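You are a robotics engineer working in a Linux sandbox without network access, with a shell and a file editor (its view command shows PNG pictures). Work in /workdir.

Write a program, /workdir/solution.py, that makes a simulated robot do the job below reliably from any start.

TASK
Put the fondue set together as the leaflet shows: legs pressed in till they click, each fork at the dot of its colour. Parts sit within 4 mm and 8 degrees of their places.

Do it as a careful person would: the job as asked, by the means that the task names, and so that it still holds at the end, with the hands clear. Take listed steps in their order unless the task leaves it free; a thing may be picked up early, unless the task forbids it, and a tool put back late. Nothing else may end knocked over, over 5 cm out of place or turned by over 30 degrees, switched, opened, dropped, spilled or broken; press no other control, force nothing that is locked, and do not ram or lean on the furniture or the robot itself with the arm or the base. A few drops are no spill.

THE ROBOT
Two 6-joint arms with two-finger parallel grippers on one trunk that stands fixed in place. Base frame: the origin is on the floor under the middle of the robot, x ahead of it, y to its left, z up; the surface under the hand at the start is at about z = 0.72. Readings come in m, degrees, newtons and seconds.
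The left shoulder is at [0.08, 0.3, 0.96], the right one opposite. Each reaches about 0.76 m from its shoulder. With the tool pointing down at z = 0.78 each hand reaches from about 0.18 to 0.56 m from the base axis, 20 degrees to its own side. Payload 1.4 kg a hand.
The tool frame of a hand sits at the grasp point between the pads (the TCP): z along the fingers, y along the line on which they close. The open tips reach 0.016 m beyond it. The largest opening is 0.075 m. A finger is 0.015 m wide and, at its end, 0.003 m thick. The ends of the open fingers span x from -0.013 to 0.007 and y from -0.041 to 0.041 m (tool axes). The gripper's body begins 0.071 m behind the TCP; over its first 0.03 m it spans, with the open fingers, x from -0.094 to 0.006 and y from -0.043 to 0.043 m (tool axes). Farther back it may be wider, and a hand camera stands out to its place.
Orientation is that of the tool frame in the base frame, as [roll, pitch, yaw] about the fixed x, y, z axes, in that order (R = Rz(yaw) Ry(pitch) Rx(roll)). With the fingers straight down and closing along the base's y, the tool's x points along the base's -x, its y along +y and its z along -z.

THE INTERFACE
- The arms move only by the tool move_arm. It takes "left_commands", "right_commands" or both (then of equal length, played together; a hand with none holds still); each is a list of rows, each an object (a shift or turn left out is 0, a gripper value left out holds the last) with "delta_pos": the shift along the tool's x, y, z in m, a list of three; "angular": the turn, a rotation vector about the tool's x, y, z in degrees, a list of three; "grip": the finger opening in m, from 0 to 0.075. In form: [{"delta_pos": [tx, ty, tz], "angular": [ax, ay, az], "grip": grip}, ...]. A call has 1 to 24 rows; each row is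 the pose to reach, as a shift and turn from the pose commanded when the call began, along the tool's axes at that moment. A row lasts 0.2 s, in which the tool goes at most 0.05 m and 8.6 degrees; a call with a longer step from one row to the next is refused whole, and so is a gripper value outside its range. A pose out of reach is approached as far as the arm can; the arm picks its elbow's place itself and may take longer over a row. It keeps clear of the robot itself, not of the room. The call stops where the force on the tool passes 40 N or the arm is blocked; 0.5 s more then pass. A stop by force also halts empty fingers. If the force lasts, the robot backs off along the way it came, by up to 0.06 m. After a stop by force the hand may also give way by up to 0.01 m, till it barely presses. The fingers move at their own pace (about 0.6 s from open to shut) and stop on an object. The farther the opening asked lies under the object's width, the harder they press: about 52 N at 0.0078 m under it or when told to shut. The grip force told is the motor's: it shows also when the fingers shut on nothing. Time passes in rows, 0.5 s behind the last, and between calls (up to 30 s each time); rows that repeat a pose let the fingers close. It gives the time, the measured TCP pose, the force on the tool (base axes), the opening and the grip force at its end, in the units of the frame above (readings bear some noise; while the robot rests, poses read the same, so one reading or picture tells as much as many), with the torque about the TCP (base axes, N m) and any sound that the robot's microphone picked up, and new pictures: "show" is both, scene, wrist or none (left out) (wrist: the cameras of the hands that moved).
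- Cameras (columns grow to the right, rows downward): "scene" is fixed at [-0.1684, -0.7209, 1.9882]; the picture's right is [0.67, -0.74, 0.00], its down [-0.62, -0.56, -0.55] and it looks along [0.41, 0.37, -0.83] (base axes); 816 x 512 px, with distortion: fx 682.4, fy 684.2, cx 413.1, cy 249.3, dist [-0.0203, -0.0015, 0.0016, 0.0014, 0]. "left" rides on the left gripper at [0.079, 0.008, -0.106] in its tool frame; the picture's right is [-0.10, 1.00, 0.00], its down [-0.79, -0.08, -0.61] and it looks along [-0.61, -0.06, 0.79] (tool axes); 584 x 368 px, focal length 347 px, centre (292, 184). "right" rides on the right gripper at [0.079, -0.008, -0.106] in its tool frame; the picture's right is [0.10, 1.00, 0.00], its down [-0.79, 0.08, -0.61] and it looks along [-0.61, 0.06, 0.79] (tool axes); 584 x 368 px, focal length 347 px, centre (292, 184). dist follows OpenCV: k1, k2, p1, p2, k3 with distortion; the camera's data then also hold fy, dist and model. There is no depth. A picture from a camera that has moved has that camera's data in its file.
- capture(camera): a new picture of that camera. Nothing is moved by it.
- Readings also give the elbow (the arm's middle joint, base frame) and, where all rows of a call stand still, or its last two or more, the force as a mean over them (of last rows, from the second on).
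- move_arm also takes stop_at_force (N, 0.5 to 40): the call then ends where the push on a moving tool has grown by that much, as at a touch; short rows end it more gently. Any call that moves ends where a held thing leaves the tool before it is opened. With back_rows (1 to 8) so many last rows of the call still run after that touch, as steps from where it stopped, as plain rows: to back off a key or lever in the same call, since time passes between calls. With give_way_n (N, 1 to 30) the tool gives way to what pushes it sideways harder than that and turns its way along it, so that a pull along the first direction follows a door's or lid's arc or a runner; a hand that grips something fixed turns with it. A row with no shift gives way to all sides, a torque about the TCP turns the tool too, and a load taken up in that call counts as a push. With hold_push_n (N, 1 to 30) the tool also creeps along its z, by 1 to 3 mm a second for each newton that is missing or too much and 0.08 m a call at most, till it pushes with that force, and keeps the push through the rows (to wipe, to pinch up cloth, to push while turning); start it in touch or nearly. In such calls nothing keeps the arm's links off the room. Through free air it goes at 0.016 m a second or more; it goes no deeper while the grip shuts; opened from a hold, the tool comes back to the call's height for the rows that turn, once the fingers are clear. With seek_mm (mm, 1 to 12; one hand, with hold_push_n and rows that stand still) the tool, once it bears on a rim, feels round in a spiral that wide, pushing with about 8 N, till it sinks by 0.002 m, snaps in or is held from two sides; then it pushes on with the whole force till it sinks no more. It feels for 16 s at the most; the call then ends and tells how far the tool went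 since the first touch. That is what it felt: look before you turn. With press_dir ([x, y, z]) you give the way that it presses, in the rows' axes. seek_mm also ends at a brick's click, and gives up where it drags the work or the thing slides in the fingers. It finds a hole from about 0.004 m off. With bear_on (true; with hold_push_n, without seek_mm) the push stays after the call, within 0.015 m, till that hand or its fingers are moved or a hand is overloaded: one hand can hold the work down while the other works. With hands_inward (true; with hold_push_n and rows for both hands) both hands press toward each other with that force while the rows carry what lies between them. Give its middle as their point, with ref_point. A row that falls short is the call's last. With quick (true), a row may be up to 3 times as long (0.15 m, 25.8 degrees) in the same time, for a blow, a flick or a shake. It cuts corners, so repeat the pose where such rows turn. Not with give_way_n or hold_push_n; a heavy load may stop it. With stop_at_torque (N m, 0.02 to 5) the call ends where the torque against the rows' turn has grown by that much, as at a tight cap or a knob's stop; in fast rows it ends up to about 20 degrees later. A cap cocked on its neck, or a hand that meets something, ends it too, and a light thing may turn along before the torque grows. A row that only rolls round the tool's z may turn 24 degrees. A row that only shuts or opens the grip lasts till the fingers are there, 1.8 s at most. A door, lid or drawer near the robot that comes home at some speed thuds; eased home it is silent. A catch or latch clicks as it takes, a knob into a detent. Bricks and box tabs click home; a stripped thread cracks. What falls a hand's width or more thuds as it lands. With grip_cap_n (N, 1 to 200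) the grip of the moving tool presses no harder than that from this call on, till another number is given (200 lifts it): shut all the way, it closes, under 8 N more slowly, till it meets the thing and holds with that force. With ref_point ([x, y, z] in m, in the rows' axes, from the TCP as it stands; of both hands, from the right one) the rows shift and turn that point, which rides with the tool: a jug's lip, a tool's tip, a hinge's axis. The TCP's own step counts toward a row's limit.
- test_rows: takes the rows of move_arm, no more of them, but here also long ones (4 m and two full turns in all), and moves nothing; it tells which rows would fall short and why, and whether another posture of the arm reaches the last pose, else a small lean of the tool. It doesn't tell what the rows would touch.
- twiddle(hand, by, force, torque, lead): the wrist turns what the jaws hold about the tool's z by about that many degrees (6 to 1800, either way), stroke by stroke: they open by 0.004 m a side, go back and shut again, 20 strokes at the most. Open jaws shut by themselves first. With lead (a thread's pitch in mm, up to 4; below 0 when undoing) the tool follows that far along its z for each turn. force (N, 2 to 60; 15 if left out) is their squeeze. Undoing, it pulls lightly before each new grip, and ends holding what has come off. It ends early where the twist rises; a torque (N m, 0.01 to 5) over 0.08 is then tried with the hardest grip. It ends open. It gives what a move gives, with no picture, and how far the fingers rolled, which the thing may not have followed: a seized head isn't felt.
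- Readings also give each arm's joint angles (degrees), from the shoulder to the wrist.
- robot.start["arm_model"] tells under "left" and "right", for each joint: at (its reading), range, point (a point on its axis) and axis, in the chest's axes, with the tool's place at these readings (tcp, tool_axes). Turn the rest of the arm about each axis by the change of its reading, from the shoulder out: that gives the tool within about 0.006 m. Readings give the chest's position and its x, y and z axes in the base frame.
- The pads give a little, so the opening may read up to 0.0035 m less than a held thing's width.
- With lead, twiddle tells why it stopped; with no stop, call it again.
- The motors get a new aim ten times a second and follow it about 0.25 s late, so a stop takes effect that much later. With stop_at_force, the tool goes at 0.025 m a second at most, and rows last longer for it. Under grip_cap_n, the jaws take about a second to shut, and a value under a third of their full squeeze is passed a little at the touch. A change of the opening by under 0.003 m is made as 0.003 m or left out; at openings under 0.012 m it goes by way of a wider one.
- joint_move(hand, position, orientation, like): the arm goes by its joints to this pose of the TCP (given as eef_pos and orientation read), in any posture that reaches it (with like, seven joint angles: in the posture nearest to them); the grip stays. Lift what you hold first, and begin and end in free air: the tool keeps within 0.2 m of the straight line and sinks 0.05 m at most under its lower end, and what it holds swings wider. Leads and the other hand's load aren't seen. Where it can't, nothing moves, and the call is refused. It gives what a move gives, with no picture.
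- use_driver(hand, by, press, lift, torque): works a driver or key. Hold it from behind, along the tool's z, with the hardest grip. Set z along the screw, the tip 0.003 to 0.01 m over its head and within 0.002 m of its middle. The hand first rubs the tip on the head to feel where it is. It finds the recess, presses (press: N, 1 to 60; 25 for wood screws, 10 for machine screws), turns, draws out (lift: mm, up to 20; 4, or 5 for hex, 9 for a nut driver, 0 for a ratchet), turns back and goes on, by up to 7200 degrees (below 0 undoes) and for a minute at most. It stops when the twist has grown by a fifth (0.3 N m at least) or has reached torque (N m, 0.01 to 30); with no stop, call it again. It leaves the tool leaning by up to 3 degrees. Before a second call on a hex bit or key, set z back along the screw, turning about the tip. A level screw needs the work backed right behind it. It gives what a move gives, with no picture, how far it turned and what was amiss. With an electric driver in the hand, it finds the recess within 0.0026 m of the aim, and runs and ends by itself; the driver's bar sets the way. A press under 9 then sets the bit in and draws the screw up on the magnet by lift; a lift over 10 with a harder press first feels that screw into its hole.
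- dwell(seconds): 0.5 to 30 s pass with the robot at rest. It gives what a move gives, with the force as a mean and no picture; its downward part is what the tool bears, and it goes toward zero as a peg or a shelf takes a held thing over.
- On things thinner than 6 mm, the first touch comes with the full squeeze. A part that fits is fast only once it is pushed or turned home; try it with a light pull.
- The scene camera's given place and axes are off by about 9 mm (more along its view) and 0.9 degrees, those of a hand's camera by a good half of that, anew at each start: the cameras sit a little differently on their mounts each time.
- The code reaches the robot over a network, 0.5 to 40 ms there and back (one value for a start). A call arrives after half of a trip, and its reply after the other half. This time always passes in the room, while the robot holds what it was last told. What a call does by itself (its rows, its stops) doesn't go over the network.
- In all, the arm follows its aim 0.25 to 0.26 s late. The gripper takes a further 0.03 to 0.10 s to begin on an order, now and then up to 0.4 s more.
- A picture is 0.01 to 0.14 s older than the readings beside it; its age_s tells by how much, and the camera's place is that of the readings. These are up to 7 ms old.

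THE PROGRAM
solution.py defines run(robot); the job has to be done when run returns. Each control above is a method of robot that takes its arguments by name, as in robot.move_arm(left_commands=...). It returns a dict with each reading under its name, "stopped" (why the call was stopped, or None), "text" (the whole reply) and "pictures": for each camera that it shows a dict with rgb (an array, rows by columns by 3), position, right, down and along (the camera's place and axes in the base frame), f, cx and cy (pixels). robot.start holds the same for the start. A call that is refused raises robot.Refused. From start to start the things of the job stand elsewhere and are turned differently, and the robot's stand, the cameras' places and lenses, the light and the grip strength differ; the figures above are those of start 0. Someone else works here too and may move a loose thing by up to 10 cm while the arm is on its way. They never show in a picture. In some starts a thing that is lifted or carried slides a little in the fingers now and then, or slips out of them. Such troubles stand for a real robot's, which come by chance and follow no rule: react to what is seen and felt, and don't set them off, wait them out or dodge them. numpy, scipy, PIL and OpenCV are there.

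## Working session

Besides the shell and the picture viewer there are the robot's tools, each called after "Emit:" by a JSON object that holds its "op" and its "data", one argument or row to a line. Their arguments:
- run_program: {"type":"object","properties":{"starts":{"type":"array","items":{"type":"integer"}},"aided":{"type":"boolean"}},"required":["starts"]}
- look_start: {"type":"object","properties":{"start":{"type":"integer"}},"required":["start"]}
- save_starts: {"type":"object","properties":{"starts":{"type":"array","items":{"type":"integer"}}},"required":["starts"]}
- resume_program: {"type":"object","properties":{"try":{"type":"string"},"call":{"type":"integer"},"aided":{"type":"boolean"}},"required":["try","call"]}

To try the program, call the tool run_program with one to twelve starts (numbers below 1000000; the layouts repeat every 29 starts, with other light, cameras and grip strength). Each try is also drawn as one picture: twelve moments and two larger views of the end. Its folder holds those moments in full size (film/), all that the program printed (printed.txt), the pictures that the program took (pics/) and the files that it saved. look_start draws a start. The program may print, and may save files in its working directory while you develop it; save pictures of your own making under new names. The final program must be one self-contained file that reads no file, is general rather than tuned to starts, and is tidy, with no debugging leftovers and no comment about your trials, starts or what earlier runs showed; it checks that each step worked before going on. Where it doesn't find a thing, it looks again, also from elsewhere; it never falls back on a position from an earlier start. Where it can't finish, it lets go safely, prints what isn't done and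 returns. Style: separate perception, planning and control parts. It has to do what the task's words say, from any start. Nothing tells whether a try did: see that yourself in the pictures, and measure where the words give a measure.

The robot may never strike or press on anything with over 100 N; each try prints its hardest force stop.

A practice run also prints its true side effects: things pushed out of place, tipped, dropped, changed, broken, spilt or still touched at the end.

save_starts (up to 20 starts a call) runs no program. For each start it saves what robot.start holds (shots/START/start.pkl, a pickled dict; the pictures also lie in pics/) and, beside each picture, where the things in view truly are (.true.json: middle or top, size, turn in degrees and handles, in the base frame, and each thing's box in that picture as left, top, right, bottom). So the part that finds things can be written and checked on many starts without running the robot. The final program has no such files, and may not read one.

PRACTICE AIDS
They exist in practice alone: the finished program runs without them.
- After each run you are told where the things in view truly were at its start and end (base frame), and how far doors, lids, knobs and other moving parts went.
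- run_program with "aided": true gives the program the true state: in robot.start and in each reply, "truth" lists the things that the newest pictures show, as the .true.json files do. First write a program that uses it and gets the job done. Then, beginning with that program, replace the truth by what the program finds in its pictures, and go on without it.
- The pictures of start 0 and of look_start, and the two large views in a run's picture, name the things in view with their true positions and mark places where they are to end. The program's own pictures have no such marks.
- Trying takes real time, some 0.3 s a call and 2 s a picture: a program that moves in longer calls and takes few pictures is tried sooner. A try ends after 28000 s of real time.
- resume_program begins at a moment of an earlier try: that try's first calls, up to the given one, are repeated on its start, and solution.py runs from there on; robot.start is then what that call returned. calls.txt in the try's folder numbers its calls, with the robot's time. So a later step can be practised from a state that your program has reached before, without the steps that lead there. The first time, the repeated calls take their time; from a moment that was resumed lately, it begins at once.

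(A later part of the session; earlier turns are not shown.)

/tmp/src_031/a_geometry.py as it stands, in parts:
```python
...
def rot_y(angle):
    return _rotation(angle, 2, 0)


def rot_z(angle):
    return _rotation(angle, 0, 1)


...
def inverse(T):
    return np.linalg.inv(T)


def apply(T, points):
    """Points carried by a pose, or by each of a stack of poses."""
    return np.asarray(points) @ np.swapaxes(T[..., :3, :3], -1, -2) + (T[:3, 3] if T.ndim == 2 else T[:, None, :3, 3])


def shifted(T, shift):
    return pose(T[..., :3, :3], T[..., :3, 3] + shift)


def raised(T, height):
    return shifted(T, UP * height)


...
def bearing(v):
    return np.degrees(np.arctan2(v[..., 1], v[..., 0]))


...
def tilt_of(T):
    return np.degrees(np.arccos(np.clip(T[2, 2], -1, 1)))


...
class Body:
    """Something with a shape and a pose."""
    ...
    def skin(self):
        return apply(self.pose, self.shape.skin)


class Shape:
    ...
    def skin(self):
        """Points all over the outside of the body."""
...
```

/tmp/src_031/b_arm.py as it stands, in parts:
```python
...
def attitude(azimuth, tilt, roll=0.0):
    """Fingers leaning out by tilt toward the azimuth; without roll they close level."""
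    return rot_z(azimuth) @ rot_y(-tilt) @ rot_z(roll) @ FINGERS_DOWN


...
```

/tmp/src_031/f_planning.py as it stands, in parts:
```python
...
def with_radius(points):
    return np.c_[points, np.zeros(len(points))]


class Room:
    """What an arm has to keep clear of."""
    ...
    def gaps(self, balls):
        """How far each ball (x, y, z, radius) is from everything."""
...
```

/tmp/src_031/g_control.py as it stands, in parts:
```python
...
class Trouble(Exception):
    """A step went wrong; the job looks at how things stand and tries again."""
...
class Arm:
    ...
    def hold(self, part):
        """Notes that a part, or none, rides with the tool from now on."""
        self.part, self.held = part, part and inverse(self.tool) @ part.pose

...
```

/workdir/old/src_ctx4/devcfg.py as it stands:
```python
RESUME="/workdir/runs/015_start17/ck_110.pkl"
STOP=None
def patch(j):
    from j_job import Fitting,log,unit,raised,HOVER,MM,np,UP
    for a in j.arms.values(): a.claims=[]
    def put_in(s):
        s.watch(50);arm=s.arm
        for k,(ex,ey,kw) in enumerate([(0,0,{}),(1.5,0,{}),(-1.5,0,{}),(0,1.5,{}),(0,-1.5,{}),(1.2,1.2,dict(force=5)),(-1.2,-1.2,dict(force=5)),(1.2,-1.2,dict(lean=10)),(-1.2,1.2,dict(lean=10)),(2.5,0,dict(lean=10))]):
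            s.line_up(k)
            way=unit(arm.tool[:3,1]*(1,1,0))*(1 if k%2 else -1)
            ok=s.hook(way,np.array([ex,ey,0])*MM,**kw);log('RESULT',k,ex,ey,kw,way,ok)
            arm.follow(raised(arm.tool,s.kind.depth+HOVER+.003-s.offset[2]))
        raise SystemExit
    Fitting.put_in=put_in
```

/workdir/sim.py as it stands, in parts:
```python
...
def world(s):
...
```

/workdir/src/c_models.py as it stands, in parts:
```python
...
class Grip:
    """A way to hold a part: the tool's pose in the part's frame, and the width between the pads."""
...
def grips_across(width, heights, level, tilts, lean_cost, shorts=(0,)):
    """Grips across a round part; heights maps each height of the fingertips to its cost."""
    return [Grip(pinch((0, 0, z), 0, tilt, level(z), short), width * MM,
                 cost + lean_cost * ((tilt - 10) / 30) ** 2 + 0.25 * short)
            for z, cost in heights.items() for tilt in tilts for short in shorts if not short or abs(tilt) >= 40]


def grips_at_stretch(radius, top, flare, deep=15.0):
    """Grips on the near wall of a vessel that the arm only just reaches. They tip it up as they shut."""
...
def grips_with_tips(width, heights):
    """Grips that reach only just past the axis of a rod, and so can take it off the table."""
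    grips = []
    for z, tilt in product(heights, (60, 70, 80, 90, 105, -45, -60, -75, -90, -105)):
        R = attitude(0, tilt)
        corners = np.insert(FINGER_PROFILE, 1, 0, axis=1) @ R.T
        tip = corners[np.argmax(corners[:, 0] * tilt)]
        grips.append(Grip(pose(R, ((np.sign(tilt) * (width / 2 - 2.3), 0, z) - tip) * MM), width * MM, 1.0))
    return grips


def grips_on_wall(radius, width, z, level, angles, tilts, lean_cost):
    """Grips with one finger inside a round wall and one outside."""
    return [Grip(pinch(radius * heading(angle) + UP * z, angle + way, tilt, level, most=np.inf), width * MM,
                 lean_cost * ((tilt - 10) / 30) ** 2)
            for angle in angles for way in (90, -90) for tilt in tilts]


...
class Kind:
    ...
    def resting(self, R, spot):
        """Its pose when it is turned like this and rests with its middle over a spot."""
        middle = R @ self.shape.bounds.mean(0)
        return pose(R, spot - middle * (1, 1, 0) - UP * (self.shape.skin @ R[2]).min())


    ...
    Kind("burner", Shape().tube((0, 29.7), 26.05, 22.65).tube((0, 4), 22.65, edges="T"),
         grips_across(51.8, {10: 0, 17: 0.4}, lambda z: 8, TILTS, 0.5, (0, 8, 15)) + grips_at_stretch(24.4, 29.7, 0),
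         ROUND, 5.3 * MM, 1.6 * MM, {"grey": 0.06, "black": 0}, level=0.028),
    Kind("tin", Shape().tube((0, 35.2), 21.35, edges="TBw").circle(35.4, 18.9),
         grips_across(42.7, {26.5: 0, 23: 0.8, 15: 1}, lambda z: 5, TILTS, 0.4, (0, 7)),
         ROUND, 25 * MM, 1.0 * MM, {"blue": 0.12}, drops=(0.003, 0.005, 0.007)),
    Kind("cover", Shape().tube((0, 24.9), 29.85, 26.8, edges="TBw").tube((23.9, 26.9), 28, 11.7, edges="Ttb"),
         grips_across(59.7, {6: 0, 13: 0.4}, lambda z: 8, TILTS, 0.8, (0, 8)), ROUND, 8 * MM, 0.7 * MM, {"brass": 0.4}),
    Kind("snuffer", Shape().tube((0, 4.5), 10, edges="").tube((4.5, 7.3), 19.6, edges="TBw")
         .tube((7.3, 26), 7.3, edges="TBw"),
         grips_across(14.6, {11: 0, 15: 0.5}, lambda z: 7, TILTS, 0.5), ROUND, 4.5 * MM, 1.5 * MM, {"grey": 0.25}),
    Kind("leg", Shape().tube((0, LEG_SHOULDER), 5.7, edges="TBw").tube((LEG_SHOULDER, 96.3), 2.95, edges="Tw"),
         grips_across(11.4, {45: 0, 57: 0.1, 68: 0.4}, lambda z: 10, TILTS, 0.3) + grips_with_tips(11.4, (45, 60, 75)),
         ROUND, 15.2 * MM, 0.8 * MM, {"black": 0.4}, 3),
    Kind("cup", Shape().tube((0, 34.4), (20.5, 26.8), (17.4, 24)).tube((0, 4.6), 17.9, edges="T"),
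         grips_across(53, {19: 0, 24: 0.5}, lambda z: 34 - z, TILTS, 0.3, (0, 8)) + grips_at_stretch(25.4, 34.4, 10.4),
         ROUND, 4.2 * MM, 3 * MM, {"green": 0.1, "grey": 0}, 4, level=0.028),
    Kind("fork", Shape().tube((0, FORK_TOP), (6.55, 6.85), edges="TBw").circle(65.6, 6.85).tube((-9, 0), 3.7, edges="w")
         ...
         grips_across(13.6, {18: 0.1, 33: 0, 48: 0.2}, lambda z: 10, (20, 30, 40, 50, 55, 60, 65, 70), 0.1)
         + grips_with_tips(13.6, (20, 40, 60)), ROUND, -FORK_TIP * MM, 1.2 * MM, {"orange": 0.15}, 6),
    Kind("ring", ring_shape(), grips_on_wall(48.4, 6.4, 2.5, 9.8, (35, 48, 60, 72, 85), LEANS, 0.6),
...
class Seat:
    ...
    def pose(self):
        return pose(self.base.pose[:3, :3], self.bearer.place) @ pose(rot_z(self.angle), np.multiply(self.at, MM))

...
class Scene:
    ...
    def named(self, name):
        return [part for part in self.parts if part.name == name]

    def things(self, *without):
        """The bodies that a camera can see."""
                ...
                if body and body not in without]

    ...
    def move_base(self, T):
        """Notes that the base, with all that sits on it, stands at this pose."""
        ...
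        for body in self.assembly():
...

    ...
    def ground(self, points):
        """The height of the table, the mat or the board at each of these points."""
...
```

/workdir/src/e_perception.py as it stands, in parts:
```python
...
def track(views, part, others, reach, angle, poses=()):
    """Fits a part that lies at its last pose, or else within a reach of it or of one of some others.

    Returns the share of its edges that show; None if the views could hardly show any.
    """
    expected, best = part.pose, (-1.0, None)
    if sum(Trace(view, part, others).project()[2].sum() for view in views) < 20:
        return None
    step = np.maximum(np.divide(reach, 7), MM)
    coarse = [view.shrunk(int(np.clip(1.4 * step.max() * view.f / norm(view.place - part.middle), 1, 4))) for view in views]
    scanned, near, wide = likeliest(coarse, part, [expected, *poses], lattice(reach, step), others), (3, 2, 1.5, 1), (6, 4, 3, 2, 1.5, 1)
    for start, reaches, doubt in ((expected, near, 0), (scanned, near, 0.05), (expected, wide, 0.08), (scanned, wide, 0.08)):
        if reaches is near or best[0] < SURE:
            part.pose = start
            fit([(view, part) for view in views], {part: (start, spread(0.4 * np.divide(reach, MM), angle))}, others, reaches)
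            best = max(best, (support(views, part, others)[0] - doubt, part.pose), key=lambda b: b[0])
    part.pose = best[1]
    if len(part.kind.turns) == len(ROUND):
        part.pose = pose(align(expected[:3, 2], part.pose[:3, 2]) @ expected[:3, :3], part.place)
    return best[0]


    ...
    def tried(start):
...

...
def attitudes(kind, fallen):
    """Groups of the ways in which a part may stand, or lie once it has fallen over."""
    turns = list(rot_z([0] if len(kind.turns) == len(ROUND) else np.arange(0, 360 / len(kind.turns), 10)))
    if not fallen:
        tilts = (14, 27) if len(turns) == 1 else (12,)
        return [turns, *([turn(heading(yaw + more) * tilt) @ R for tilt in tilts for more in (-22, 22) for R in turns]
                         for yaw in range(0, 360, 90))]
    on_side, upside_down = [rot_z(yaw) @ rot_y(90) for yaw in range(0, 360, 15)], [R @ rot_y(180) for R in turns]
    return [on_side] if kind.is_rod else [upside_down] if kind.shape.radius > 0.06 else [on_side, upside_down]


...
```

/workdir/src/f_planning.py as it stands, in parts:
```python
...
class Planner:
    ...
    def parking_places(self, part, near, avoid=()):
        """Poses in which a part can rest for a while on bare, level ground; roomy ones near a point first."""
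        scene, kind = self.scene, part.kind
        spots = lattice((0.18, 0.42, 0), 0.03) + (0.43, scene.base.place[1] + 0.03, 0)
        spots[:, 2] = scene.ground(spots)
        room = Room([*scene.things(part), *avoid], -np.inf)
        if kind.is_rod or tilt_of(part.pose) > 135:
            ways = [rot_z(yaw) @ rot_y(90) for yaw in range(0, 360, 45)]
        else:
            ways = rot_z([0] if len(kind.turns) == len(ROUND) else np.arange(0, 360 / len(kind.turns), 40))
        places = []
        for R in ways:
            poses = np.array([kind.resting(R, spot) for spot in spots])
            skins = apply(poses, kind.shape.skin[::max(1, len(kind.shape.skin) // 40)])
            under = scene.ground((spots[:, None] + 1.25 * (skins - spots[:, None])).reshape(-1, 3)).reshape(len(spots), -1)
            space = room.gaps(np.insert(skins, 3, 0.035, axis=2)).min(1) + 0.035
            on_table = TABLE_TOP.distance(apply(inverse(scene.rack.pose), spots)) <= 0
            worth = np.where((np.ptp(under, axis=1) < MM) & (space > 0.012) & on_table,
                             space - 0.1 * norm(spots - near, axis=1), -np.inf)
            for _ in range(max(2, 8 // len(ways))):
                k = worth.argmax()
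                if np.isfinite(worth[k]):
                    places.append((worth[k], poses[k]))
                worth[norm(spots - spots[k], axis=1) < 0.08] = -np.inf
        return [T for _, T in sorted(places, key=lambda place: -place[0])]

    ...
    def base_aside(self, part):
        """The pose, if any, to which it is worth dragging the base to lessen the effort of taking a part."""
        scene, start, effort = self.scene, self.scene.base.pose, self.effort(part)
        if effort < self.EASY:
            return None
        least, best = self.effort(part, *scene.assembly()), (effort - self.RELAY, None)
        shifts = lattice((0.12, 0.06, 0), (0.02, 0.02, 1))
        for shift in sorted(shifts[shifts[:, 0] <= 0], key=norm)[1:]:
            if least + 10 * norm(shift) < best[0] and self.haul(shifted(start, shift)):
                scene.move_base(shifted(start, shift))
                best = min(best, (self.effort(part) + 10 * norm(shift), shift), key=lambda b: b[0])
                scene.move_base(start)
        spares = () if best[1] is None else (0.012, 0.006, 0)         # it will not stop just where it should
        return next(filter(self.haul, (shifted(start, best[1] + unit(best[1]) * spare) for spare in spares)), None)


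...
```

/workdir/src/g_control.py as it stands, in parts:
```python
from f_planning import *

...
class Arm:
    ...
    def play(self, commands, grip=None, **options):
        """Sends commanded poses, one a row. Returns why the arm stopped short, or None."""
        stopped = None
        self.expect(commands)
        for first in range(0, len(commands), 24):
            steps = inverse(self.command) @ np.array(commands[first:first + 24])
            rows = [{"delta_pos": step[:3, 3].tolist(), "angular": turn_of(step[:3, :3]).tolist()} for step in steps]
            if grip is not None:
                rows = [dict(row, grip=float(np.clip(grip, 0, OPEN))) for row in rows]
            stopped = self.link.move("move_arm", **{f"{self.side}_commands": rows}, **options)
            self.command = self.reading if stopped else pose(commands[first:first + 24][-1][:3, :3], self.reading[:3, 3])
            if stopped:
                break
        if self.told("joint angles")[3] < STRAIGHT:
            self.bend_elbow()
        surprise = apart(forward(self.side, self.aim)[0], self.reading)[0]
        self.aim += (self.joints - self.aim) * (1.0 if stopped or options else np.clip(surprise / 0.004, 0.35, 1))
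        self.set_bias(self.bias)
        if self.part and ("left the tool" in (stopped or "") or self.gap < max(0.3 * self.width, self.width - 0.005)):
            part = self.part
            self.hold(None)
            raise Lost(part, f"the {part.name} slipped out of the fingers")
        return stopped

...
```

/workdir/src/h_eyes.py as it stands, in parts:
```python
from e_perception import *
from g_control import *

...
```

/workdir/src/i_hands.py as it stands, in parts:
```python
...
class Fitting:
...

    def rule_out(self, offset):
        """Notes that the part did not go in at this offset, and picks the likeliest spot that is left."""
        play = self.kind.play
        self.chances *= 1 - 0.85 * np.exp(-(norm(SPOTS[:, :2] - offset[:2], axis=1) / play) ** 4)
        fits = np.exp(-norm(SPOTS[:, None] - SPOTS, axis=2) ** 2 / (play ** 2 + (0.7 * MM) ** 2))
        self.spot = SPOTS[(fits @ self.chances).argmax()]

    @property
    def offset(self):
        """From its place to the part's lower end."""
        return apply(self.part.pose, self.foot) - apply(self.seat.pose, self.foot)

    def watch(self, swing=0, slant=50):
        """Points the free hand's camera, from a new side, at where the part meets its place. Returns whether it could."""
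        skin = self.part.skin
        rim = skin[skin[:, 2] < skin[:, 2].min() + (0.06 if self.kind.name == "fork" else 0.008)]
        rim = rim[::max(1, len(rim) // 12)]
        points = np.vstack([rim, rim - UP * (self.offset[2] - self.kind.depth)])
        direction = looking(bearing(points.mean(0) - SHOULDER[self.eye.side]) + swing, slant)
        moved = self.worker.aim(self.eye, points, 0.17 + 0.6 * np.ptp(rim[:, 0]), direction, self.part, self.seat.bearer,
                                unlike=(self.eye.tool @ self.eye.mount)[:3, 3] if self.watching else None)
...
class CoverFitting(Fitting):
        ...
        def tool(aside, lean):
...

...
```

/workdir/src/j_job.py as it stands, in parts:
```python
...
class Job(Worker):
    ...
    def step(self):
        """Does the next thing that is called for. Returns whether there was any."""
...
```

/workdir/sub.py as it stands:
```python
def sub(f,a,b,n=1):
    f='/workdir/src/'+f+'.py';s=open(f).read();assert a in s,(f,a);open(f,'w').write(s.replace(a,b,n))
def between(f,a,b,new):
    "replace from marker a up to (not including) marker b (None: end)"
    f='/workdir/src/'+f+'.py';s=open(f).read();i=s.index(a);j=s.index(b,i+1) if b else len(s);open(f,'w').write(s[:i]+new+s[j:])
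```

```bash
cd /workdir; python3 - <<'E'
from sub import *
sub('g_control','''            part = self.part
            self.hold(None)
''','''            part = self.part
            self.hold(None)
            part.pose = raised(part.pose, self.tool[2, 3] - 0.022 - part.skin[:, 2].max())      # it is at least this far down
''')
E
cat > sim2.py <<'E'
from sim import *
import j_job,copy as C
def advance(j,name,count):
    "puts everything before this step in place"
    sc=j.scene
    for n in STEPS:
        seats=sc.seats(n);j.seats[n]=seats=sorted(seats,key=lambda s:-s.at[0] if n!='fork' else -s.at[1])
        parts=sc.named(n)
        if n=='fork':
            parts=[parts[k] for k in (2,4,1,5,0,3)]
            for s,p in zip(seats,parts): s.wants=p
        for k,(s,p) in enumerate(zip(seats,parts)):
            if n==name and k==count: s.wants=p;return p,s
            p.pose,p.seat=s.pose,s
def trial(layout,name,rng):
    j=world(layout);sc=j.scene;part,seat=advance(j,name,rng.integers(KINDS[name].count));k=part.kind
    room=Room(sc.things(part),-np.inf)
    for _ in range(500):
        spot=part.place+(seat.pose[:3,3]-part.place)*rng.uniform(.1,1)+rng.normal(0,.05,3);spot[2]=sc.ground([spot])[0]
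        R=rot_z(rng.uniform(0,360))@(rot_y(90) if k.is_rod else [np.eye(3),rot_y(90),rot_y(180)][WAY])
        T=k.resting(R,spot);sk=apply(T,k.shape.skin)
        if room.gaps(with_radius(sk+UP*.001)).min()>0 and np.ptp(sc.ground(sk))<.01: break
    part.pose=T;out=[]
    def fetch(p,plan):
        tr=plan()
        if not tr: raise Trouble('no way '+p.name)
        j.planner.tried.append((p,tr.side,tr.grip))
        j.arms[tr.side].part=p;j.last=tr;return tr
    def set_down(arm,places): out.append(f'park {arm.part.name} {j.last.cost:.1f}');arm.part.pose=places[0];arm.part=None
    def deliver(arm,seat): out.append(f'{arm.part.name} {arm.side} {j.last.cost:.1f}');arm.part.pose,arm.part.seat=seat.pose,seat;arm.part=None
    def drag(arm,hold,way): out.append(f'haul {(way[:2]*1000).round()}');sc.move_base(shifted(sc.base.pose,way))
    j.fetch,j.set_down,j.deliver,j.drag_base,j.check,j.relocate_base=fetch,set_down,deliver,drag,lambda:setattr(j,'is_checked',True),lambda:0
    j_job.log=lambda *a:0
    t=time.time();ok=False
    try:
        for _ in range(16):
            j.step()
            if part.seat: ok=True;break
    except Trouble as e: out.append(f'FAIL {e}')
    rel=apply(inverse(sc.base.pose),Body(k.shape,T).middle)/MM
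    print('OK  ' if ok else 'FAIL',layout,name,(Body(k.shape,T).middle/MM).round(),'rel',rel[:2].round(),'dir',round(bearing(T[:3,2])),out,round(time.time()-t),flush=True)
if __name__=='__main__':
    name=sys.argv[1];WAY=int(sys.argv[4]) if len(sys.argv)>4 else 0
    for s in range(int(sys.argv[2]),int(sys.argv[3])): trial(s%29,name,np.random.default_rng(s))
E
(timeout 560 python3 sim2.py leg 0 29 > s1.txt & timeout 560 python3 sim2.py fork 0 29 > s2.txt; wait); cat s1.txt s2.txt | cut -c1-170
```

```text
OK   0 leg [452. -33. 752.] rel [67. 77.] dir -66 ['park leg 4.4', 'leg right 3.2'] 21
OK   1 leg [380.  22. 734.] rel [ -5. 182.] dir 163 ['leg right 3.6'] 21
OK   2 leg [519. 163. 734.] rel [ 94. 268.] dir -132 ['leg right 3.0'] 2
OK   3 leg [543. 134. 734.] rel [108. 244.] dir 156 ['leg left 3.5'] 8
OK   4 leg [549.  77. 734.] rel [126. 183.] dir 136 ['park cup 0.0', 'leg left 3.6'] 10
OK   5 leg [451. 126. 734.] rel [ 16. 236.] dir -125 ['leg left 2.9'] 3
OK   6 leg [467. 128. 734.] rel [ 85. 194.] dir 3 ['haul [  0. -32.]', 'park leg 4.1', 'park leg 4.3', 'leg left 3.4'] 34
OK   7 leg [581. 239. 725.] rel [196. 349.] dir 109 ['park leg 4.8', 'leg right 3.4'] 27
OK   8 leg [516. 119. 734.] rel [ 88. 236.] dir 87 ['leg left 3.3'] 12
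OK   9 leg [381. 174. 734.] rel [ -6. 294.] dir -30 ['leg left 3.1'] 10
OK   10 leg [488. 189. 734.] rel [ 53. 299.] dir 49 ['leg left 3.0'] 1
OK   11 leg [516. 148. 734.] rel [131. 308.] dir 133 ['park leg 4.3', 'leg right 3.3'] 35
OK   12 leg [367. -23. 752.] rel [-18.  87.] dir -85 ['park leg 4.3', 'leg left 2.9'] 20
OK   13 leg [405.  23. 752.] rel [20. 83.] dir 103 ['leg left 3.9'] 9
OK   14 leg [483. -60. 752.] rel [56. 54.] dir 11 ['haul [-131.  -65.]', 'park leg 3.0', 'haul [124.  62.]', 'park leg 4.7', 'leg left 3.1'] 68
OK   15 leg [295. -86. 752.] rel [-90. -26.] dir 53 ['park leg 4.1', 'leg right 3.5'] 23
OK   16 leg [539. 112. 734.] rel [104. 272.] dir 8 ['park leg 4.1', 'leg left 2.9'] 11
OK   17 leg [467. 144. 734.] rel [ 32. 254.] dir -102 ['park cup 0.0', 'leg left 2.8'] 10
FAIL 18 leg [450. -80. 752.] rel [18. 75.] dir 9 ['haul [  0. -32.]', 'FAIL no way leg'] 20
OK   19 leg [476. 136. 734.] rel [  1. 236.] dir 17 ['park leg 4.2', 'leg left 3.1'] 18
OK   20 leg [551.  81. 734.] rel [116. 191.] dir 26 ['park leg 4.8', 'leg left 2.7'] 12
OK   21 leg [613.  83. 734.] rel [191. 175.] dir 159 ['haul [-52.   0.]', 'park cup 0.6', 'haul [44.  0.]', 'park leg 3.2', 'leg right 3.2'] 51
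OK   22 leg [413. 186. 734.] rel [ 40. 256.] dir -4 ['leg left 3.0'] 6
OK   23 leg [ 510. -145.  752.] rel [ 46. 169.] dir -53 ['haul [-112.  -22.]', 'leg right 2.0'] 21
OK   24 leg [483. 158. 734.] rel [ -2. 218.] dir -155 ['leg right 3.3'] 21
OK   25 leg [538. 119. 734.] rel [103. 229.] dir 70 ['leg left 3.6'] 20
OK   26 leg [579. 244. 734.] rel [145. 352.] dir -163 ['park leg 4.7', 'leg left 3.1'] 23
OK   0 fork [ 435. -318.  736.] rel [  50. -208.] dir -154 ['fork right 3.7'] 10
OK   1 fork [ 425. -353.  736.] rel [  40. -193.] dir -176 ['fork right 3.9'] 11
OK   2 fork [ 509. -325.  736.] rel [  75. -220.] dir -27 ['fork right 5.1'] 2
OK   3 fork [ 383. -358.  736.] rel [ -52. -248.] dir 1 ['fork right 2.5'] 1
OK   4 fork [ 599. -187.  736.] rel [223. -83.] dir -106 ['haul [-52.   0.]', 'fork right 3.2'] 13
FAIL 5 fork [ 326. -507.  736.] rel [-109. -397.] dir 7 ['FAIL no way fork'] 2
FAIL 6 fork [465. -75. 753.] rel [ 79. -41.] dir 86 ['FAIL no way fork'] 5
OK   7 fork [ 452. -354.  736.] rel [  67. -244.] dir 14 ['fork right 3.1'] 3
OK   8 fork [ 362. -359.  736.] rel [ -57. -245.] dir 132 ['fork right 4.1'] 10
OK   9 fork [ 287. -357.  736.] rel [-100. -237.] dir -30 ['fork right 3.1'] 3
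OK   10 fork [ 271. -462.  736.] rel [-164. -352.] dir 81 ['fork right 3.6'] 7
OK   11 fork [ 432. -471.  736.] rel [  47. -311.] dir 129 ['fork right 3.9'] 9
OK   12 fork [ 506. -359.  736.] rel [ 121. -249.] dir 157 ['fork right 4.0'] 6
OK   13 fork [ 545. -215.  736.] rel [ 160. -155.] dir -144 ['fork right 3.8'] 5
OK   14 fork [ 424. -321.  736.] rel [ -11. -211.] dir -177 ['fork right 5.3'] 14
OK   15 fork [ 407. -389.  736.] rel [  22. -329.] dir -110 ['park fork 4.3', 'fork right 4.0'] 21
FAIL 16 fork [ 573. -338.  736.] rel [ 138. -178.] dir 8 ['FAIL no way fork'] 1
OK   17 fork [ 462. -329.  736.] rel [  27. -219.] dir 163 ['fork right 3.8'] 12
OK   18 fork [ 548. -356.  736.] rel [ 121. -231.] dir -157 ['park guard 0.1', 'fork right 4.1'] 9
OK   19 fork [ 511. -312.  736.] rel [  36. -212.] dir 17 ['park fork 4.0', 'fork right 2.7'] 5
FAIL 20 fork [ 431. -478.  736.] rel [  -4. -368.] dir -69 ['FAIL no way fork'] 2
FAIL 21 fork [ 427. -126.  753.] rel [ -3. -34.] dir -7 ['FAIL no way fork'] 11
FAIL 22 fork [ 400. -402.  736.] rel [  16. -333.] dir -73 ['FAIL no way fork'] 3
OK   23 fork [ 486. -332.  736.] rel [239.  12.] dir 179 ['fork right 3.6'] 8
OK   24 fork [ 499. -333.  736.] rel [  14. -273.] dir -97 ['park guard 0.4', 'fork right 3.7'] 11
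FAIL 25 fork [ 466. -613.  727.] rel [  31. -503.] dir 70 ['FAIL no way fork'] 6
OK   26 fork [ 419. -438.  736.] rel [ -15. -330.] dir 87 ['fork right 2.9'] 2
OK   27 fork [ 445. -345.  736.] rel [  60. -285.] dir -76 ['park fork 4.2', 'fork right 2.7'] 8
FAIL 28 fork [ 637. -262.  736.] rel [ 152. -202.] dir -88 ['FAIL no way fork'] 2
```

```bash
cd /workdir; grep -H -E 'slipped|left the tool' runs/*/log.txt | cut -c1-120; ./lg 031_start124 'Trouble|FOUND|==== fork|==== cover|PLACED fork' 140
```

```text
runs/023_start75/log.txt:[60] Trouble the burner slipped out of the fingers
runs/026_start110/log.txt:[459] Trouble the cup slipped out of the fingers
runs/031_start124/log.txt:[209] Trouble the cover slipped out of the fingers
runs/031_start124/log.txt:[226] Trouble the cover slipped out of the fingers
runs/031_start124/log.txt:[882] Trouble the fork slipped out of the fingers
runs/031_start124/log.txt:[885] Trouble the right arm stopped on its way: stopped in row 1 (right hand): the held thing 
runs/031_start130/log.txt:[305] Trouble the leg slipped out of the fingers
[195] ==== cover right 0.27 from [457.6,-316.6,729.2] lean 10.45 grip [-3.6,0.0,22.3] open 75.00
[209] Trouble the cover slipped out of the fingers
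[216] FOUND cover 0.77 [459.1,-317.0,728.5] 0.29
[216] ==== cover right 0.49 from [459.1,-317.0,728.5] lean 20.26 grip [-4.4,0.0,22.5] open 75.00
[226] Trouble the cover slipped out of the fingers
[234] FOUND cover 0.76 [458.1,-319.2,728.4] 0.23
[234] ==== cover right 0.60 from [458.1,-319.2,728.4] lean 0.23 grip [-3.4,0.0,21.6] open 75.00
[560] ==== fork right 0.83 from [400.5,-547.5,850.5] lean 50.00 grip [-5.0,0.0,62.2] open 33.60
[615] PLACED fork 0.62 [-0.9,0.5,1.8] tilt 0.27 yaw 30.00
[616] ==== fork right 0.17 from [292.2,-547.3,850.5] lean 40.00 grip [-5.3,0.0,48.5] open 33.60
[683] PLACED fork 0.67 [0.5,0.3,0.3] tilt 0.15 yaw 30.00
[684] ==== fork right 0.84 from [472.7,-547.7,850.5] lean 40.00 grip [-5.3,0.0,63.5] open 33.60
[689] ==== fork right 1.03 from [473.5,-552.7,847.6] lean 40.01 grip [-5.3,0.0,63.5] open 24.60
[742] PLACED fork 0.63 [0.5,-0.1,-0.5] tilt 0.12 yaw 30.00
[743] ==== fork right 0.13 from [328.3,-547.3,850.5] lean 40.00 grip [-5.3,0.0,48.5] open 33.60
[748] ==== fork right 0.12 from [333.3,-546.8,848.2] lean 39.94 grip [-5.3,0.0,48.5] open 33.60
[802] PLACED fork 0.70 [-0.0,1.4,0.3] tilt 0.41 yaw 10.00
[803] ==== fork right 0.11 from [436.6,-547.6,850.5] lean 40.00 grip [-5.3,0.0,48.5] open 33.60
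[862] PLACED fork 0.60 [-0.2,0.4,0.1] tilt 0.45 yaw 10.00
[863] ==== fork right 0.11 from [364.4,-547.4,850.5] lean 40.00 grip [-5.3,0.0,48.5] open 33.60
[868] ==== fork right 0.11 from [365.7,-544.4,849.9] lean 39.80 grip [-5.3,0.0,48.5] open 33.60
[882] Trouble the fork slipped out of the fingers
[885] Trouble the right arm stopped on its way: stopped in row 1 (right hand): the held thing left the tool; the commanded pose is now the m
[917] FOUND fork 0.63 [335.0,-344.2,735.7] 89.89
[917] ==== fork right 4.60 from [335.0,-344.2,735.7] lean 14.90 grip [12.0,0.0,38.7] open 33.60
[966] PLACED fork 0.71 [1.2,-1.6,-1.1] tilt 0.44 yaw -100.00
```

```bash
cd /workdir; cat > t27.py <<'E'
from sim2 import *
import sim2,c_models
def tips(width,heights,tilts):
    grips=[]
    for z,tilt in product(heights,tilts):
        R=attitude(0,tilt);corners=np.insert(FINGER_PROFILE,1,0,axis=1)@R.T;tip=corners[np.argmax(corners[:,0]*tilt)]
        grips.append(Grip(pose(R,((np.sign(tilt)*(width/2-2.3),0,z)-tip)*MM),width*MM,1.0))
    return grips
k=KINDS['fork'];k.grips=[g for g in k.grips if g.cost!=1.0]+tips(13.6,(8,24,40,56,74),(30,45,60,70,80,90,105,120,135,-30,-45,-60,-75,-90,-105,-120,-135))
for s in map(int,sys.argv[1:]): trial(s%29,'fork',np.random.default_rng(s))
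E
(python3 t27.py 5 6 16 20 > s1.txt & python3 t27.py 21 22 25 28 > s2.txt; wait); cat s1.txt s2.txt | cut -c1-170
```

```text
FAIL 5 fork [ 326. -507.  736.] rel [-109. -397.] dir 7 ['FAIL no way fork'] 6
FAIL 6 fork [465. -75. 753.] rel [ 79. -41.] dir 86 ['FAIL no way fork'] 12
OK   16 fork [ 573. -338.  736.] rel [ 138. -178.] dir 8 ['park fork 2.7', 'fork left 2.7'] 15
FAIL 20 fork [ 431. -478.  736.] rel [  -4. -368.] dir -69 ['FAIL no way fork'] 3
OK   21 fork [ 427. -126.  753.] rel [ -3. -66.] dir -7 ['haul [ 0. 32.]', 'park fork 4.5', 'fork right 2.8'] 46
OK   22 fork [ 400. -402.  736.] rel [  16. -333.] dir -73 ['park fork 4.4', 'fork right 2.7'] 14
FAIL 25 fork [ 466. -613.  727.] rel [  31. -503.] dir 70 ['FAIL no way fork'] 6
FAIL 28 fork [ 637. -262.  736.] rel [ 152. -202.] dir -88 ['FAIL no way fork'] 4
```

```bash
cd /workdir; python3 - <<'E'
from sub import *
sub('c_models','''product(heights, (60, 70, 80, 90, 105, -45, -60, -75, -90, -105)):''','''product(heights, (*range(-135, -29, 15), 30, 45, 60, 70, 80, 90, 105, 120, 135)):''')
sub('c_models','''grips_with_tips(13.6, (20, 40, 60))''','''grips_with_tips(13.6, (8, 24, 40, 56, 74))''')
sub('c_models','''grips_with_tips(11.4, (45, 60, 75))''','''grips_with_tips(11.4, (15, 45, 60, 75))''')
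sub('f_planning','''        if effort < self.EASY:
            return None
        least''','''        if effort < self.EASY or scene.ground([part.middle])[0] > MAT + MM:       # what lies on the base would ride along
            return None
        least''')
E
(for k in burner tin cover; do for w in 1 2; do timeout 90 python3 sim2.py $k 0 4 $w | sed "s/^/w$w /"; done; done > s1.txt & for k in snuffer cup guard; do for w in 1 2; do timeout 90 python3 sim2.py $k 0 4 $w | sed "s/^/w$w /"; done; done > s2.txt; wait); cat s1.txt s2.txt | cut -c1-190
```

```text
w1 OK   0 burner [ 407. -143.  773.] rel [ 22. -33.] dir -67 ['burner right 3.4'] 3
w1 OK   1 burner [ 444. -213.  773.] rel [ 59. -53.] dir 109 ['burner right 2.1'] 1
w1 OK   2 burner [ 525. -133.  773.] rel [ 95. -29.] dir -144 ['burner right 2.3'] 1
w1 OK   3 burner [ 459. -163.  773.] rel [ 24. -53.] dir 34 ['burner left 4.6'] 1
w2 FAIL 0 burner [ 560. -318.  744.] rel [ 175. -208.] dir -138 ['FAIL no way burner'] 1
w2 FAIL 1 burner [ 444. -213.  761.] rel [ 59. -53.] dir 109 ['FAIL no way burner'] 1
w2 FAIL 2 burner [ 525. -133.  761.] rel [ 95. -29.] dir -144 ['FAIL no way burner'] 1
w2 FAIL 3 burner [ 459. -163.  761.] rel [ 24. -53.] dir 34 ['FAIL no way burner'] 1
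w1 OK   0 tin [ 308. -112.  768.] rel [-77.  -2.] dir -67 ['tin right 4.5'] 7
w1 FAIL 1 tin [ 314. -137.  768.] rel [-71.  23.] dir -14 ['FAIL no way tin'] 2
w1 FAIL 2 tin [ 506. -202.  768.] rel [ 74. -97.] dir 38 ['FAIL no way tin'] 1
w1 FAIL 3 tin [ 332. -227.  768.] rel [-103. -117.] dir 41 ['FAIL no way tin'] 8
w2 FAIL 0 tin [ 308. -112.  764.] rel [-77.  -2.] dir -67 ['FAIL no way tin'] 1
w2 FAIL 1 tin [ 331. -225.  764.] rel [-54. -65.] dir 112 ['FAIL no way tin'] 1
w2 FAIL 2 tin [ 506. -202.  764.] rel [ 74. -97.] dir 38 ['FAIL no way tin'] 1
w2 FAIL 3 tin [ 526. -200.  764.] rel [ 91. -90.] dir -105 ['FAIL no way tin'] 1
w1 OK   0 cover [ 482. -318.  759.] rel [  97. -208.] dir -138 ['cover right 3.2'] 1
w1 FAIL 1 cover [ 455. -252.  776.] rel [ 70. -92.] dir 10 ['FAIL no way cover'] 0
w1 OK   2 cover [ 458. -203.  776.] rel [ 26. -97.] dir 67 ['cover left 5.5'] 5
w1 FAIL 3 cover [507. -34. 776.] rel [72. 76.] dir 34 ['FAIL no way cover'] 2
w2 FAIL 0 cover [ 482. -318.  742.] rel [  97. -208.] dir -138 ['FAIL no way cover'] 1
w2 FAIL 1 cover [ 455. -252.  760.] rel [ 70. -92.] dir 10 ['FAIL no way cover'] 1
w2 FAIL 2 cover [ 508. -164.  760.] rel [ 77. -59.] dir -111 ['FAIL no way cover'] 1
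w2 FAIL 3 cover [507. -34. 760.] rel [72. 76.] dir 34 ['FAIL no way cover'] 1
w1 FAIL 0 snuffer [430. -78. 766.] rel [45. 32.] dir -23 ['FAIL no way snuffer'] 1
w1 OK   1 snuffer [ 410. -354.  748.] rel [  25. -194.] dir 112 ['snuffer right 3.6'] 5
w1 OK   2 snuffer [ 377. -198.  766.] rel [-55. -91.] dir 152 ['snuffer left 2.9'] 6
w1 FAIL 3 snuffer [ 152. -167.  739.] rel [-283.  -57.] dir 34 ['FAIL no way snuffer'] 3
w2 FAIL 0 snuffer [430. -78. 760.] rel [45. 32.] dir -23 ['FAIL no way snuffer'] 1
w2 FAIL 1 snuffer [ 410. -354.  742.] rel [  25. -194.] dir 112 ['FAIL no way snuffer'] 1
w2 FAIL 2 snuffer [ 377. -198.  760.] rel [-55. -91.] dir 152 ['FAIL no way snuffer'] 1
w2 FAIL 3 snuffer [ 152. -167.  733.] rel [-283.  -57.] dir 34 ['FAIL no way snuffer'] 1
w1 OK   0 cup [424. 138. 756.] rel [ 39. 248.] dir -31 ['cup right 3.3'] 1
w1 OK   1 cup [ 382. -106.  773.] rel [-3. 54.] dir 152 ['cup right 2.7'] 2
w1 OK   2 cup [635. 214. 747.] rel [211. 317.] dir -158 ['cup left 2.0'] 1
w1 OK   3 cup [595.  76. 756.] rel [160. 186.] dir 156 ['cup left 1.6'] 1
w2 FAIL 0 cup [424. 138. 746.] rel [ 39. 248.] dir -31 ['FAIL no way cup'] 1
w2 FAIL 1 cup [345.  17. 746.] rel [-40. 177.] dir -90 ['FAIL no way cup'] 1
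w2 FAIL 2 cup [635. 214. 737.] rel [211. 317.] dir -158 ['FAIL no way cup'] 1
w2 FAIL 3 cup [595.  76. 746.] rel [160. 186.] dir 156 ['FAIL no way cup'] 1
w1 OK   0 guard [ 387. -279.  797.] rel [   2. -169.] dir -97 ['guard right 1.3'] 1
w1 FAIL 1 guard [ 420. -332.  797.] rel [  35. -172.] dir 94 ['FAIL no way guard'] 33
w1 OK   2 guard [ 456. -339.  797.] rel [  22. -234.] dir -144 ['guard right 1.6'] 0
w1 FAIL 3 guard [ 374. -352.  797.] rel [ -61. -242.] dir 34 ['FAIL no way guard'] 0
w2 FAIL 0 guard [ 416. -363.  741.] rel [  31. -253.] dir 152 ['FAIL no way guard'] 1
w2 FAIL 1 guard [ 399. -379.  741.] rel [  14. -219.] dir 170 ['FAIL no way guard'] 1
w2 FAIL 2 guard [ 456. -339.  741.] rel [  22. -234.] dir -144 ['FAIL no way guard'] 1
w2 FAIL 3 guard [ 374. -352.  741.] rel [ -61. -242.] dir 34 ['FAIL no way guard'] 1
```

```bash
cd /workdir; python3 - <<'E'
from sub import *
sub('c_models','''def grips_on_wall(''','''def grips_when_fallen(width, z):
    """Grips across a round part that lies on its side or upside down."""
    return [Grip(pose(R, (UP * z - R @ (-3, 0, 7)) * MM), width * MM, 1.0)
            for R in (attitude(0, sign * tilt) for sign in (1, -1) for tilt in (45, 60, 75, 90, 110, 130, 145))]


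def grips_on_wall(''')
sub('c_models','''         grips_across(51.8, {10: 0, 17: 0.4}, lambda z: 8, TILTS, 0.5, (0, 8, 15)) + grips_at_stretch(24.4, 29.7, 0),
         ROUND,''','''         grips_across(51.8, {10: 0, 17: 0.4}, lambda z: 8, TILTS, 0.5, (0, 8, 15)) + grips_at_stretch(24.4, 29.7, 0)
         + grips_when_fallen(51.8, 15), ROUND,''')
sub('c_models','''lambda z: 5, TILTS, 0.4, (0, 7)),''','''lambda z: 5, TILTS, 0.4, (0, 7)) + grips_when_fallen(42.7, 17),''')
sub('c_models','''TILTS, 0.8, (0, 8)), ROUND, 8 * MM''','''TILTS, 0.8, (0, 8)) + grips_when_fallen(59.7, 12),
         ROUND, 8 * MM''')
sub('c_models','''lambda z: 7, TILTS, 0.5), ROUND, 4.5 * MM''','''lambda z: 7, TILTS, 0.5) + grips_when_fallen(14.6, 19),
         ROUND, 4.5 * MM''')
sub('c_models','''+ grips_at_stretch(25.4, 34.4, 10.4),
         ROUND,''','''+ grips_at_stretch(25.4, 34.4, 10.4)
         + grips_when_fallen(50, 19), ROUND,''')
sub('f_planning','''        if kind.is_rod or tilt_of(part.pose) > 135:
            ways = [rot_z(yaw) @ rot_y(90) for yaw in range(0, 360, 45)]
        else:
            ways = rot_z([0] if len(kind.turns) == len(ROUND) else np.arange(0, 360 / len(kind.turns), 40))
''','''        ways = [] if kind.is_rod else list(rot_z([0] if kind.is_round else np.arange(0, 360 / len(kind.turns), 40)))
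        if kind.is_rod or tilt_of(part.pose) > 50:
            ways += [rot_z(yaw) @ rot_y(90) for yaw in range(0, 360, 45)]
''')
sub('c_models','''    @property
    def holds(self):''','''    @property
    def is_round(self):
        return self.turns is ROUND

    @property
    def holds(self):''')
sub('e_perception','if len(part.kind.turns) == len(ROUND):','if part.kind.is_round:')
sub('e_perception','[0] if len(kind.turns) == len(ROUND) else','[0] if kind.is_round else')
sub('e_perception','(14, 27) if len(turns) == 1 else','(14, 27) if kind.is_round else')
E
grep -n "len(ROUND)" src/*.py
(for k in burner tin ; do for w in 1 2; do timeout 130 python3 sim2.py $k 0 4 $w | sed "s/^/w$w /"; done; done > s1.txt & for k in snuffer cup cover; do for w in 1 2; do timeout 90 python3 sim2.py $k 0 4 $w | sed "s/^/w$w /"; done; done > s2.txt; wait); cat s1.txt s2.txt | cut -c1-190
```

```text
w1 OK   0 burner [ 407. -143.  773.] rel [ 22. -33.] dir -67 ['burner right 3.4'] 4
w1 OK   1 burner [ 444. -213.  773.] rel [ 59. -53.] dir 109 ['burner right 2.1'] 1
w1 OK   2 burner [ 525. -133.  773.] rel [ 95. -29.] dir -144 ['burner right 2.3'] 1
w1 OK   3 burner [ 459. -163.  773.] rel [ 24. -53.] dir 34 ['park burner 1.1', 'burner left 1.5'] 5
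w2 FAIL 0 burner [ 560. -318.  744.] rel [ 175. -208.] dir -138 ['FAIL no way burner'] 5
w2 OK   1 burner [ 444. -213.  761.] rel [ 59. -53.] dir 109 ['park burner 5.7', 'burner left 3.4'] 13
w2 FAIL 2 burner [ 525. -133.  761.] rel [ 95. -29.] dir -144 ['FAIL no way burner'] 1
w2 OK   3 burner [ 459. -163.  761.] rel [ 24. -53.] dir 34 ['park burner 1.7', 'burner left 1.5'] 14
w1 OK   0 tin [ 308. -112.  768.] rel [-77.  -2.] dir -67 ['tin right 4.5'] 11
w1 OK   1 tin [ 314. -137.  768.] rel [-71.  23.] dir -14 ['park tin 2.9', 'tin left 2.1'] 10
w1 FAIL 2 tin [ 506. -202.  768.] rel [ 74. -97.] dir 38 ['FAIL no way tin'] 3
w1 OK   3 tin [ 332. -227.  768.] rel [-103. -117.] dir 41 ['park tin 1.1', 'tin right 1.8'] 7
w2 OK   0 tin [ 308. -112.  764.] rel [-77.  -2.] dir -67 ['park tin 3.8', 'tin left 3.3'] 14
w2 OK   1 tin [ 331. -225.  764.] rel [-54. -65.] dir 112 ['park tin 3.1', 'tin left 5.1'] 14
w2 FAIL 2 tin [ 506. -202.  764.] rel [ 74. -97.] dir 38 ['FAIL no way tin'] 1
w2 FAIL 3 tin [ 526. -200.  764.] rel [ 91. -90.] dir -105 ['FAIL no way tin'] 2
w1 FAIL 0 snuffer [430. -78. 766.] rel [45. 32.] dir -23 ['FAIL no way snuffer'] 4
w1 OK   1 snuffer [ 410. -354.  748.] rel [  25. -194.] dir 112 ['snuffer right 3.6'] 12
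w1 OK   2 snuffer [ 377. -198.  766.] rel [-55. -91.] dir 152 ['snuffer left 2.8'] 10
w1 FAIL 3 snuffer [ 152. -167.  739.] rel [-283.  -57.] dir 34 ['FAIL no way snuffer'] 6
w2 FAIL 0 snuffer [430. -78. 760.] rel [45. 32.] dir -23 ['FAIL no way snuffer'] 2
w2 FAIL 1 snuffer [ 410. -354.  742.] rel [  25. -194.] dir 112 ['FAIL no way snuffer'] 2
w2 FAIL 2 snuffer [ 377. -198.  760.] rel [-55. -91.] dir 152 ['FAIL no way snuffer'] 2
w2 FAIL 3 snuffer [ 152. -167.  733.] rel [-283.  -57.] dir 34 ['FAIL no way snuffer'] 1
w1 OK   0 cup [424. 138. 756.] rel [ 39. 248.] dir -31 ['cup right 3.3'] 2
w1 OK   1 cup [ 382. -106.  773.] rel [-3. 54.] dir 152 ['cup right 2.7'] 2
w1 OK   2 cup [635. 214. 747.] rel [211. 317.] dir -158 ['cup left 2.0'] 1
w1 OK   3 cup [595.  76. 756.] rel [160. 186.] dir 156 ['cup left 1.6'] 1
w2 OK   0 cup [424. 138. 746.] rel [ 39. 248.] dir -31 ['park cup 2.4', 'cup left 1.8'] 9
w2 OK   1 cup [345.  17. 746.] rel [-40. 177.] dir -90 ['park cup 2.1', 'cup left 2.1'] 6
w2 OK   2 cup [635. 214. 737.] rel [211. 317.] dir -158 ['park cup 2.2', 'cup right 1.5'] 5
w2 OK   3 cup [595.  76. 746.] rel [160. 186.] dir 156 ['park cup 2.4', 'cup left 3.2'] 7
w1 OK   0 cover [ 482. -318.  759.] rel [  97. -208.] dir -138 ['cover right 2.1'] 0
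w1 OK   1 cover [ 455. -252.  776.] rel [ 70. -92.] dir 10 ['park cover 5.6', 'cover right 2.5'] 6
w1 OK   2 cover [ 458. -203.  776.] rel [ 26. -97.] dir 67 ['cover left 3.6'] 4
w1 OK   3 cover [507. -34. 776.] rel [72. 76.] dir 34 ['park cover 1.2', 'cover left 1.9'] 6
w2 FAIL 0 cover [ 482. -318.  742.] rel [  97. -208.] dir -138 ['FAIL no way cover'] 6
w2 FAIL 1 cover [ 455. -252.  760.] rel [ 70. -92.] dir 10 ['FAIL no way cover'] 3
w2 FAIL 2 cover [ 508. -164.  760.] rel [ 77. -59.] dir -111 ['FAIL no way cover'] 2
w2 OK   3 cover [507. -34. 760.] rel [72. 76.] dir 34 ['park cover 2.8', 'cover right 2.0'] 5
```

```bash
cd /workdir; ls; wc -l src/*; cat src/devcfg.py; ls runs 2>/dev/null | tail -5
```

```text
__pycache__
build.py
ck.py
d2.py
d3.py
d4.py
d5.py
d6.py
d7.py
d8.py
d9.py
dev.py
devsolution.py
devworld.py
diag.py
fs.py
kin0.py
layouts.py
lg
mont.py
old
pics
runs
rw
s1.txt
s2.txt
shots
show.py
sim.py
sim2.py
solution.py
src
start0
sub.py
t1.py
t10.py
t11.py
t12.py
t13.py
t14.py
t15.py
t16.py
t17.py
t18.py
t19.py
t2.py
t20.py
t21.py
t22.py
t23.py
t24.py
t25.py
t26.py
t27.py
t3.py
t6.py
t8.py
t9.py
tip.py
tools.py
v
      0 src/__pycache__
    321 src/a_geometry.py
    248 src/b_arm.py
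    361 src/c_models.py
    206 src/d_edges.py
      2 src/devcfg.py
     51 src/devhooks.py
    342 src/e_perception.py
    433 src/f_planning.py
    260 src/g_control.py
    207 src/h_eyes.py
      7 src/head.txt
    458 src/i_hands.py
    246 src/j_job.py
   3142 total
RESUME=None
STOP=None
031_start124
031_start130
031_start132
031_start137
031_start142wc: src/__pycache__: Is a directory
```

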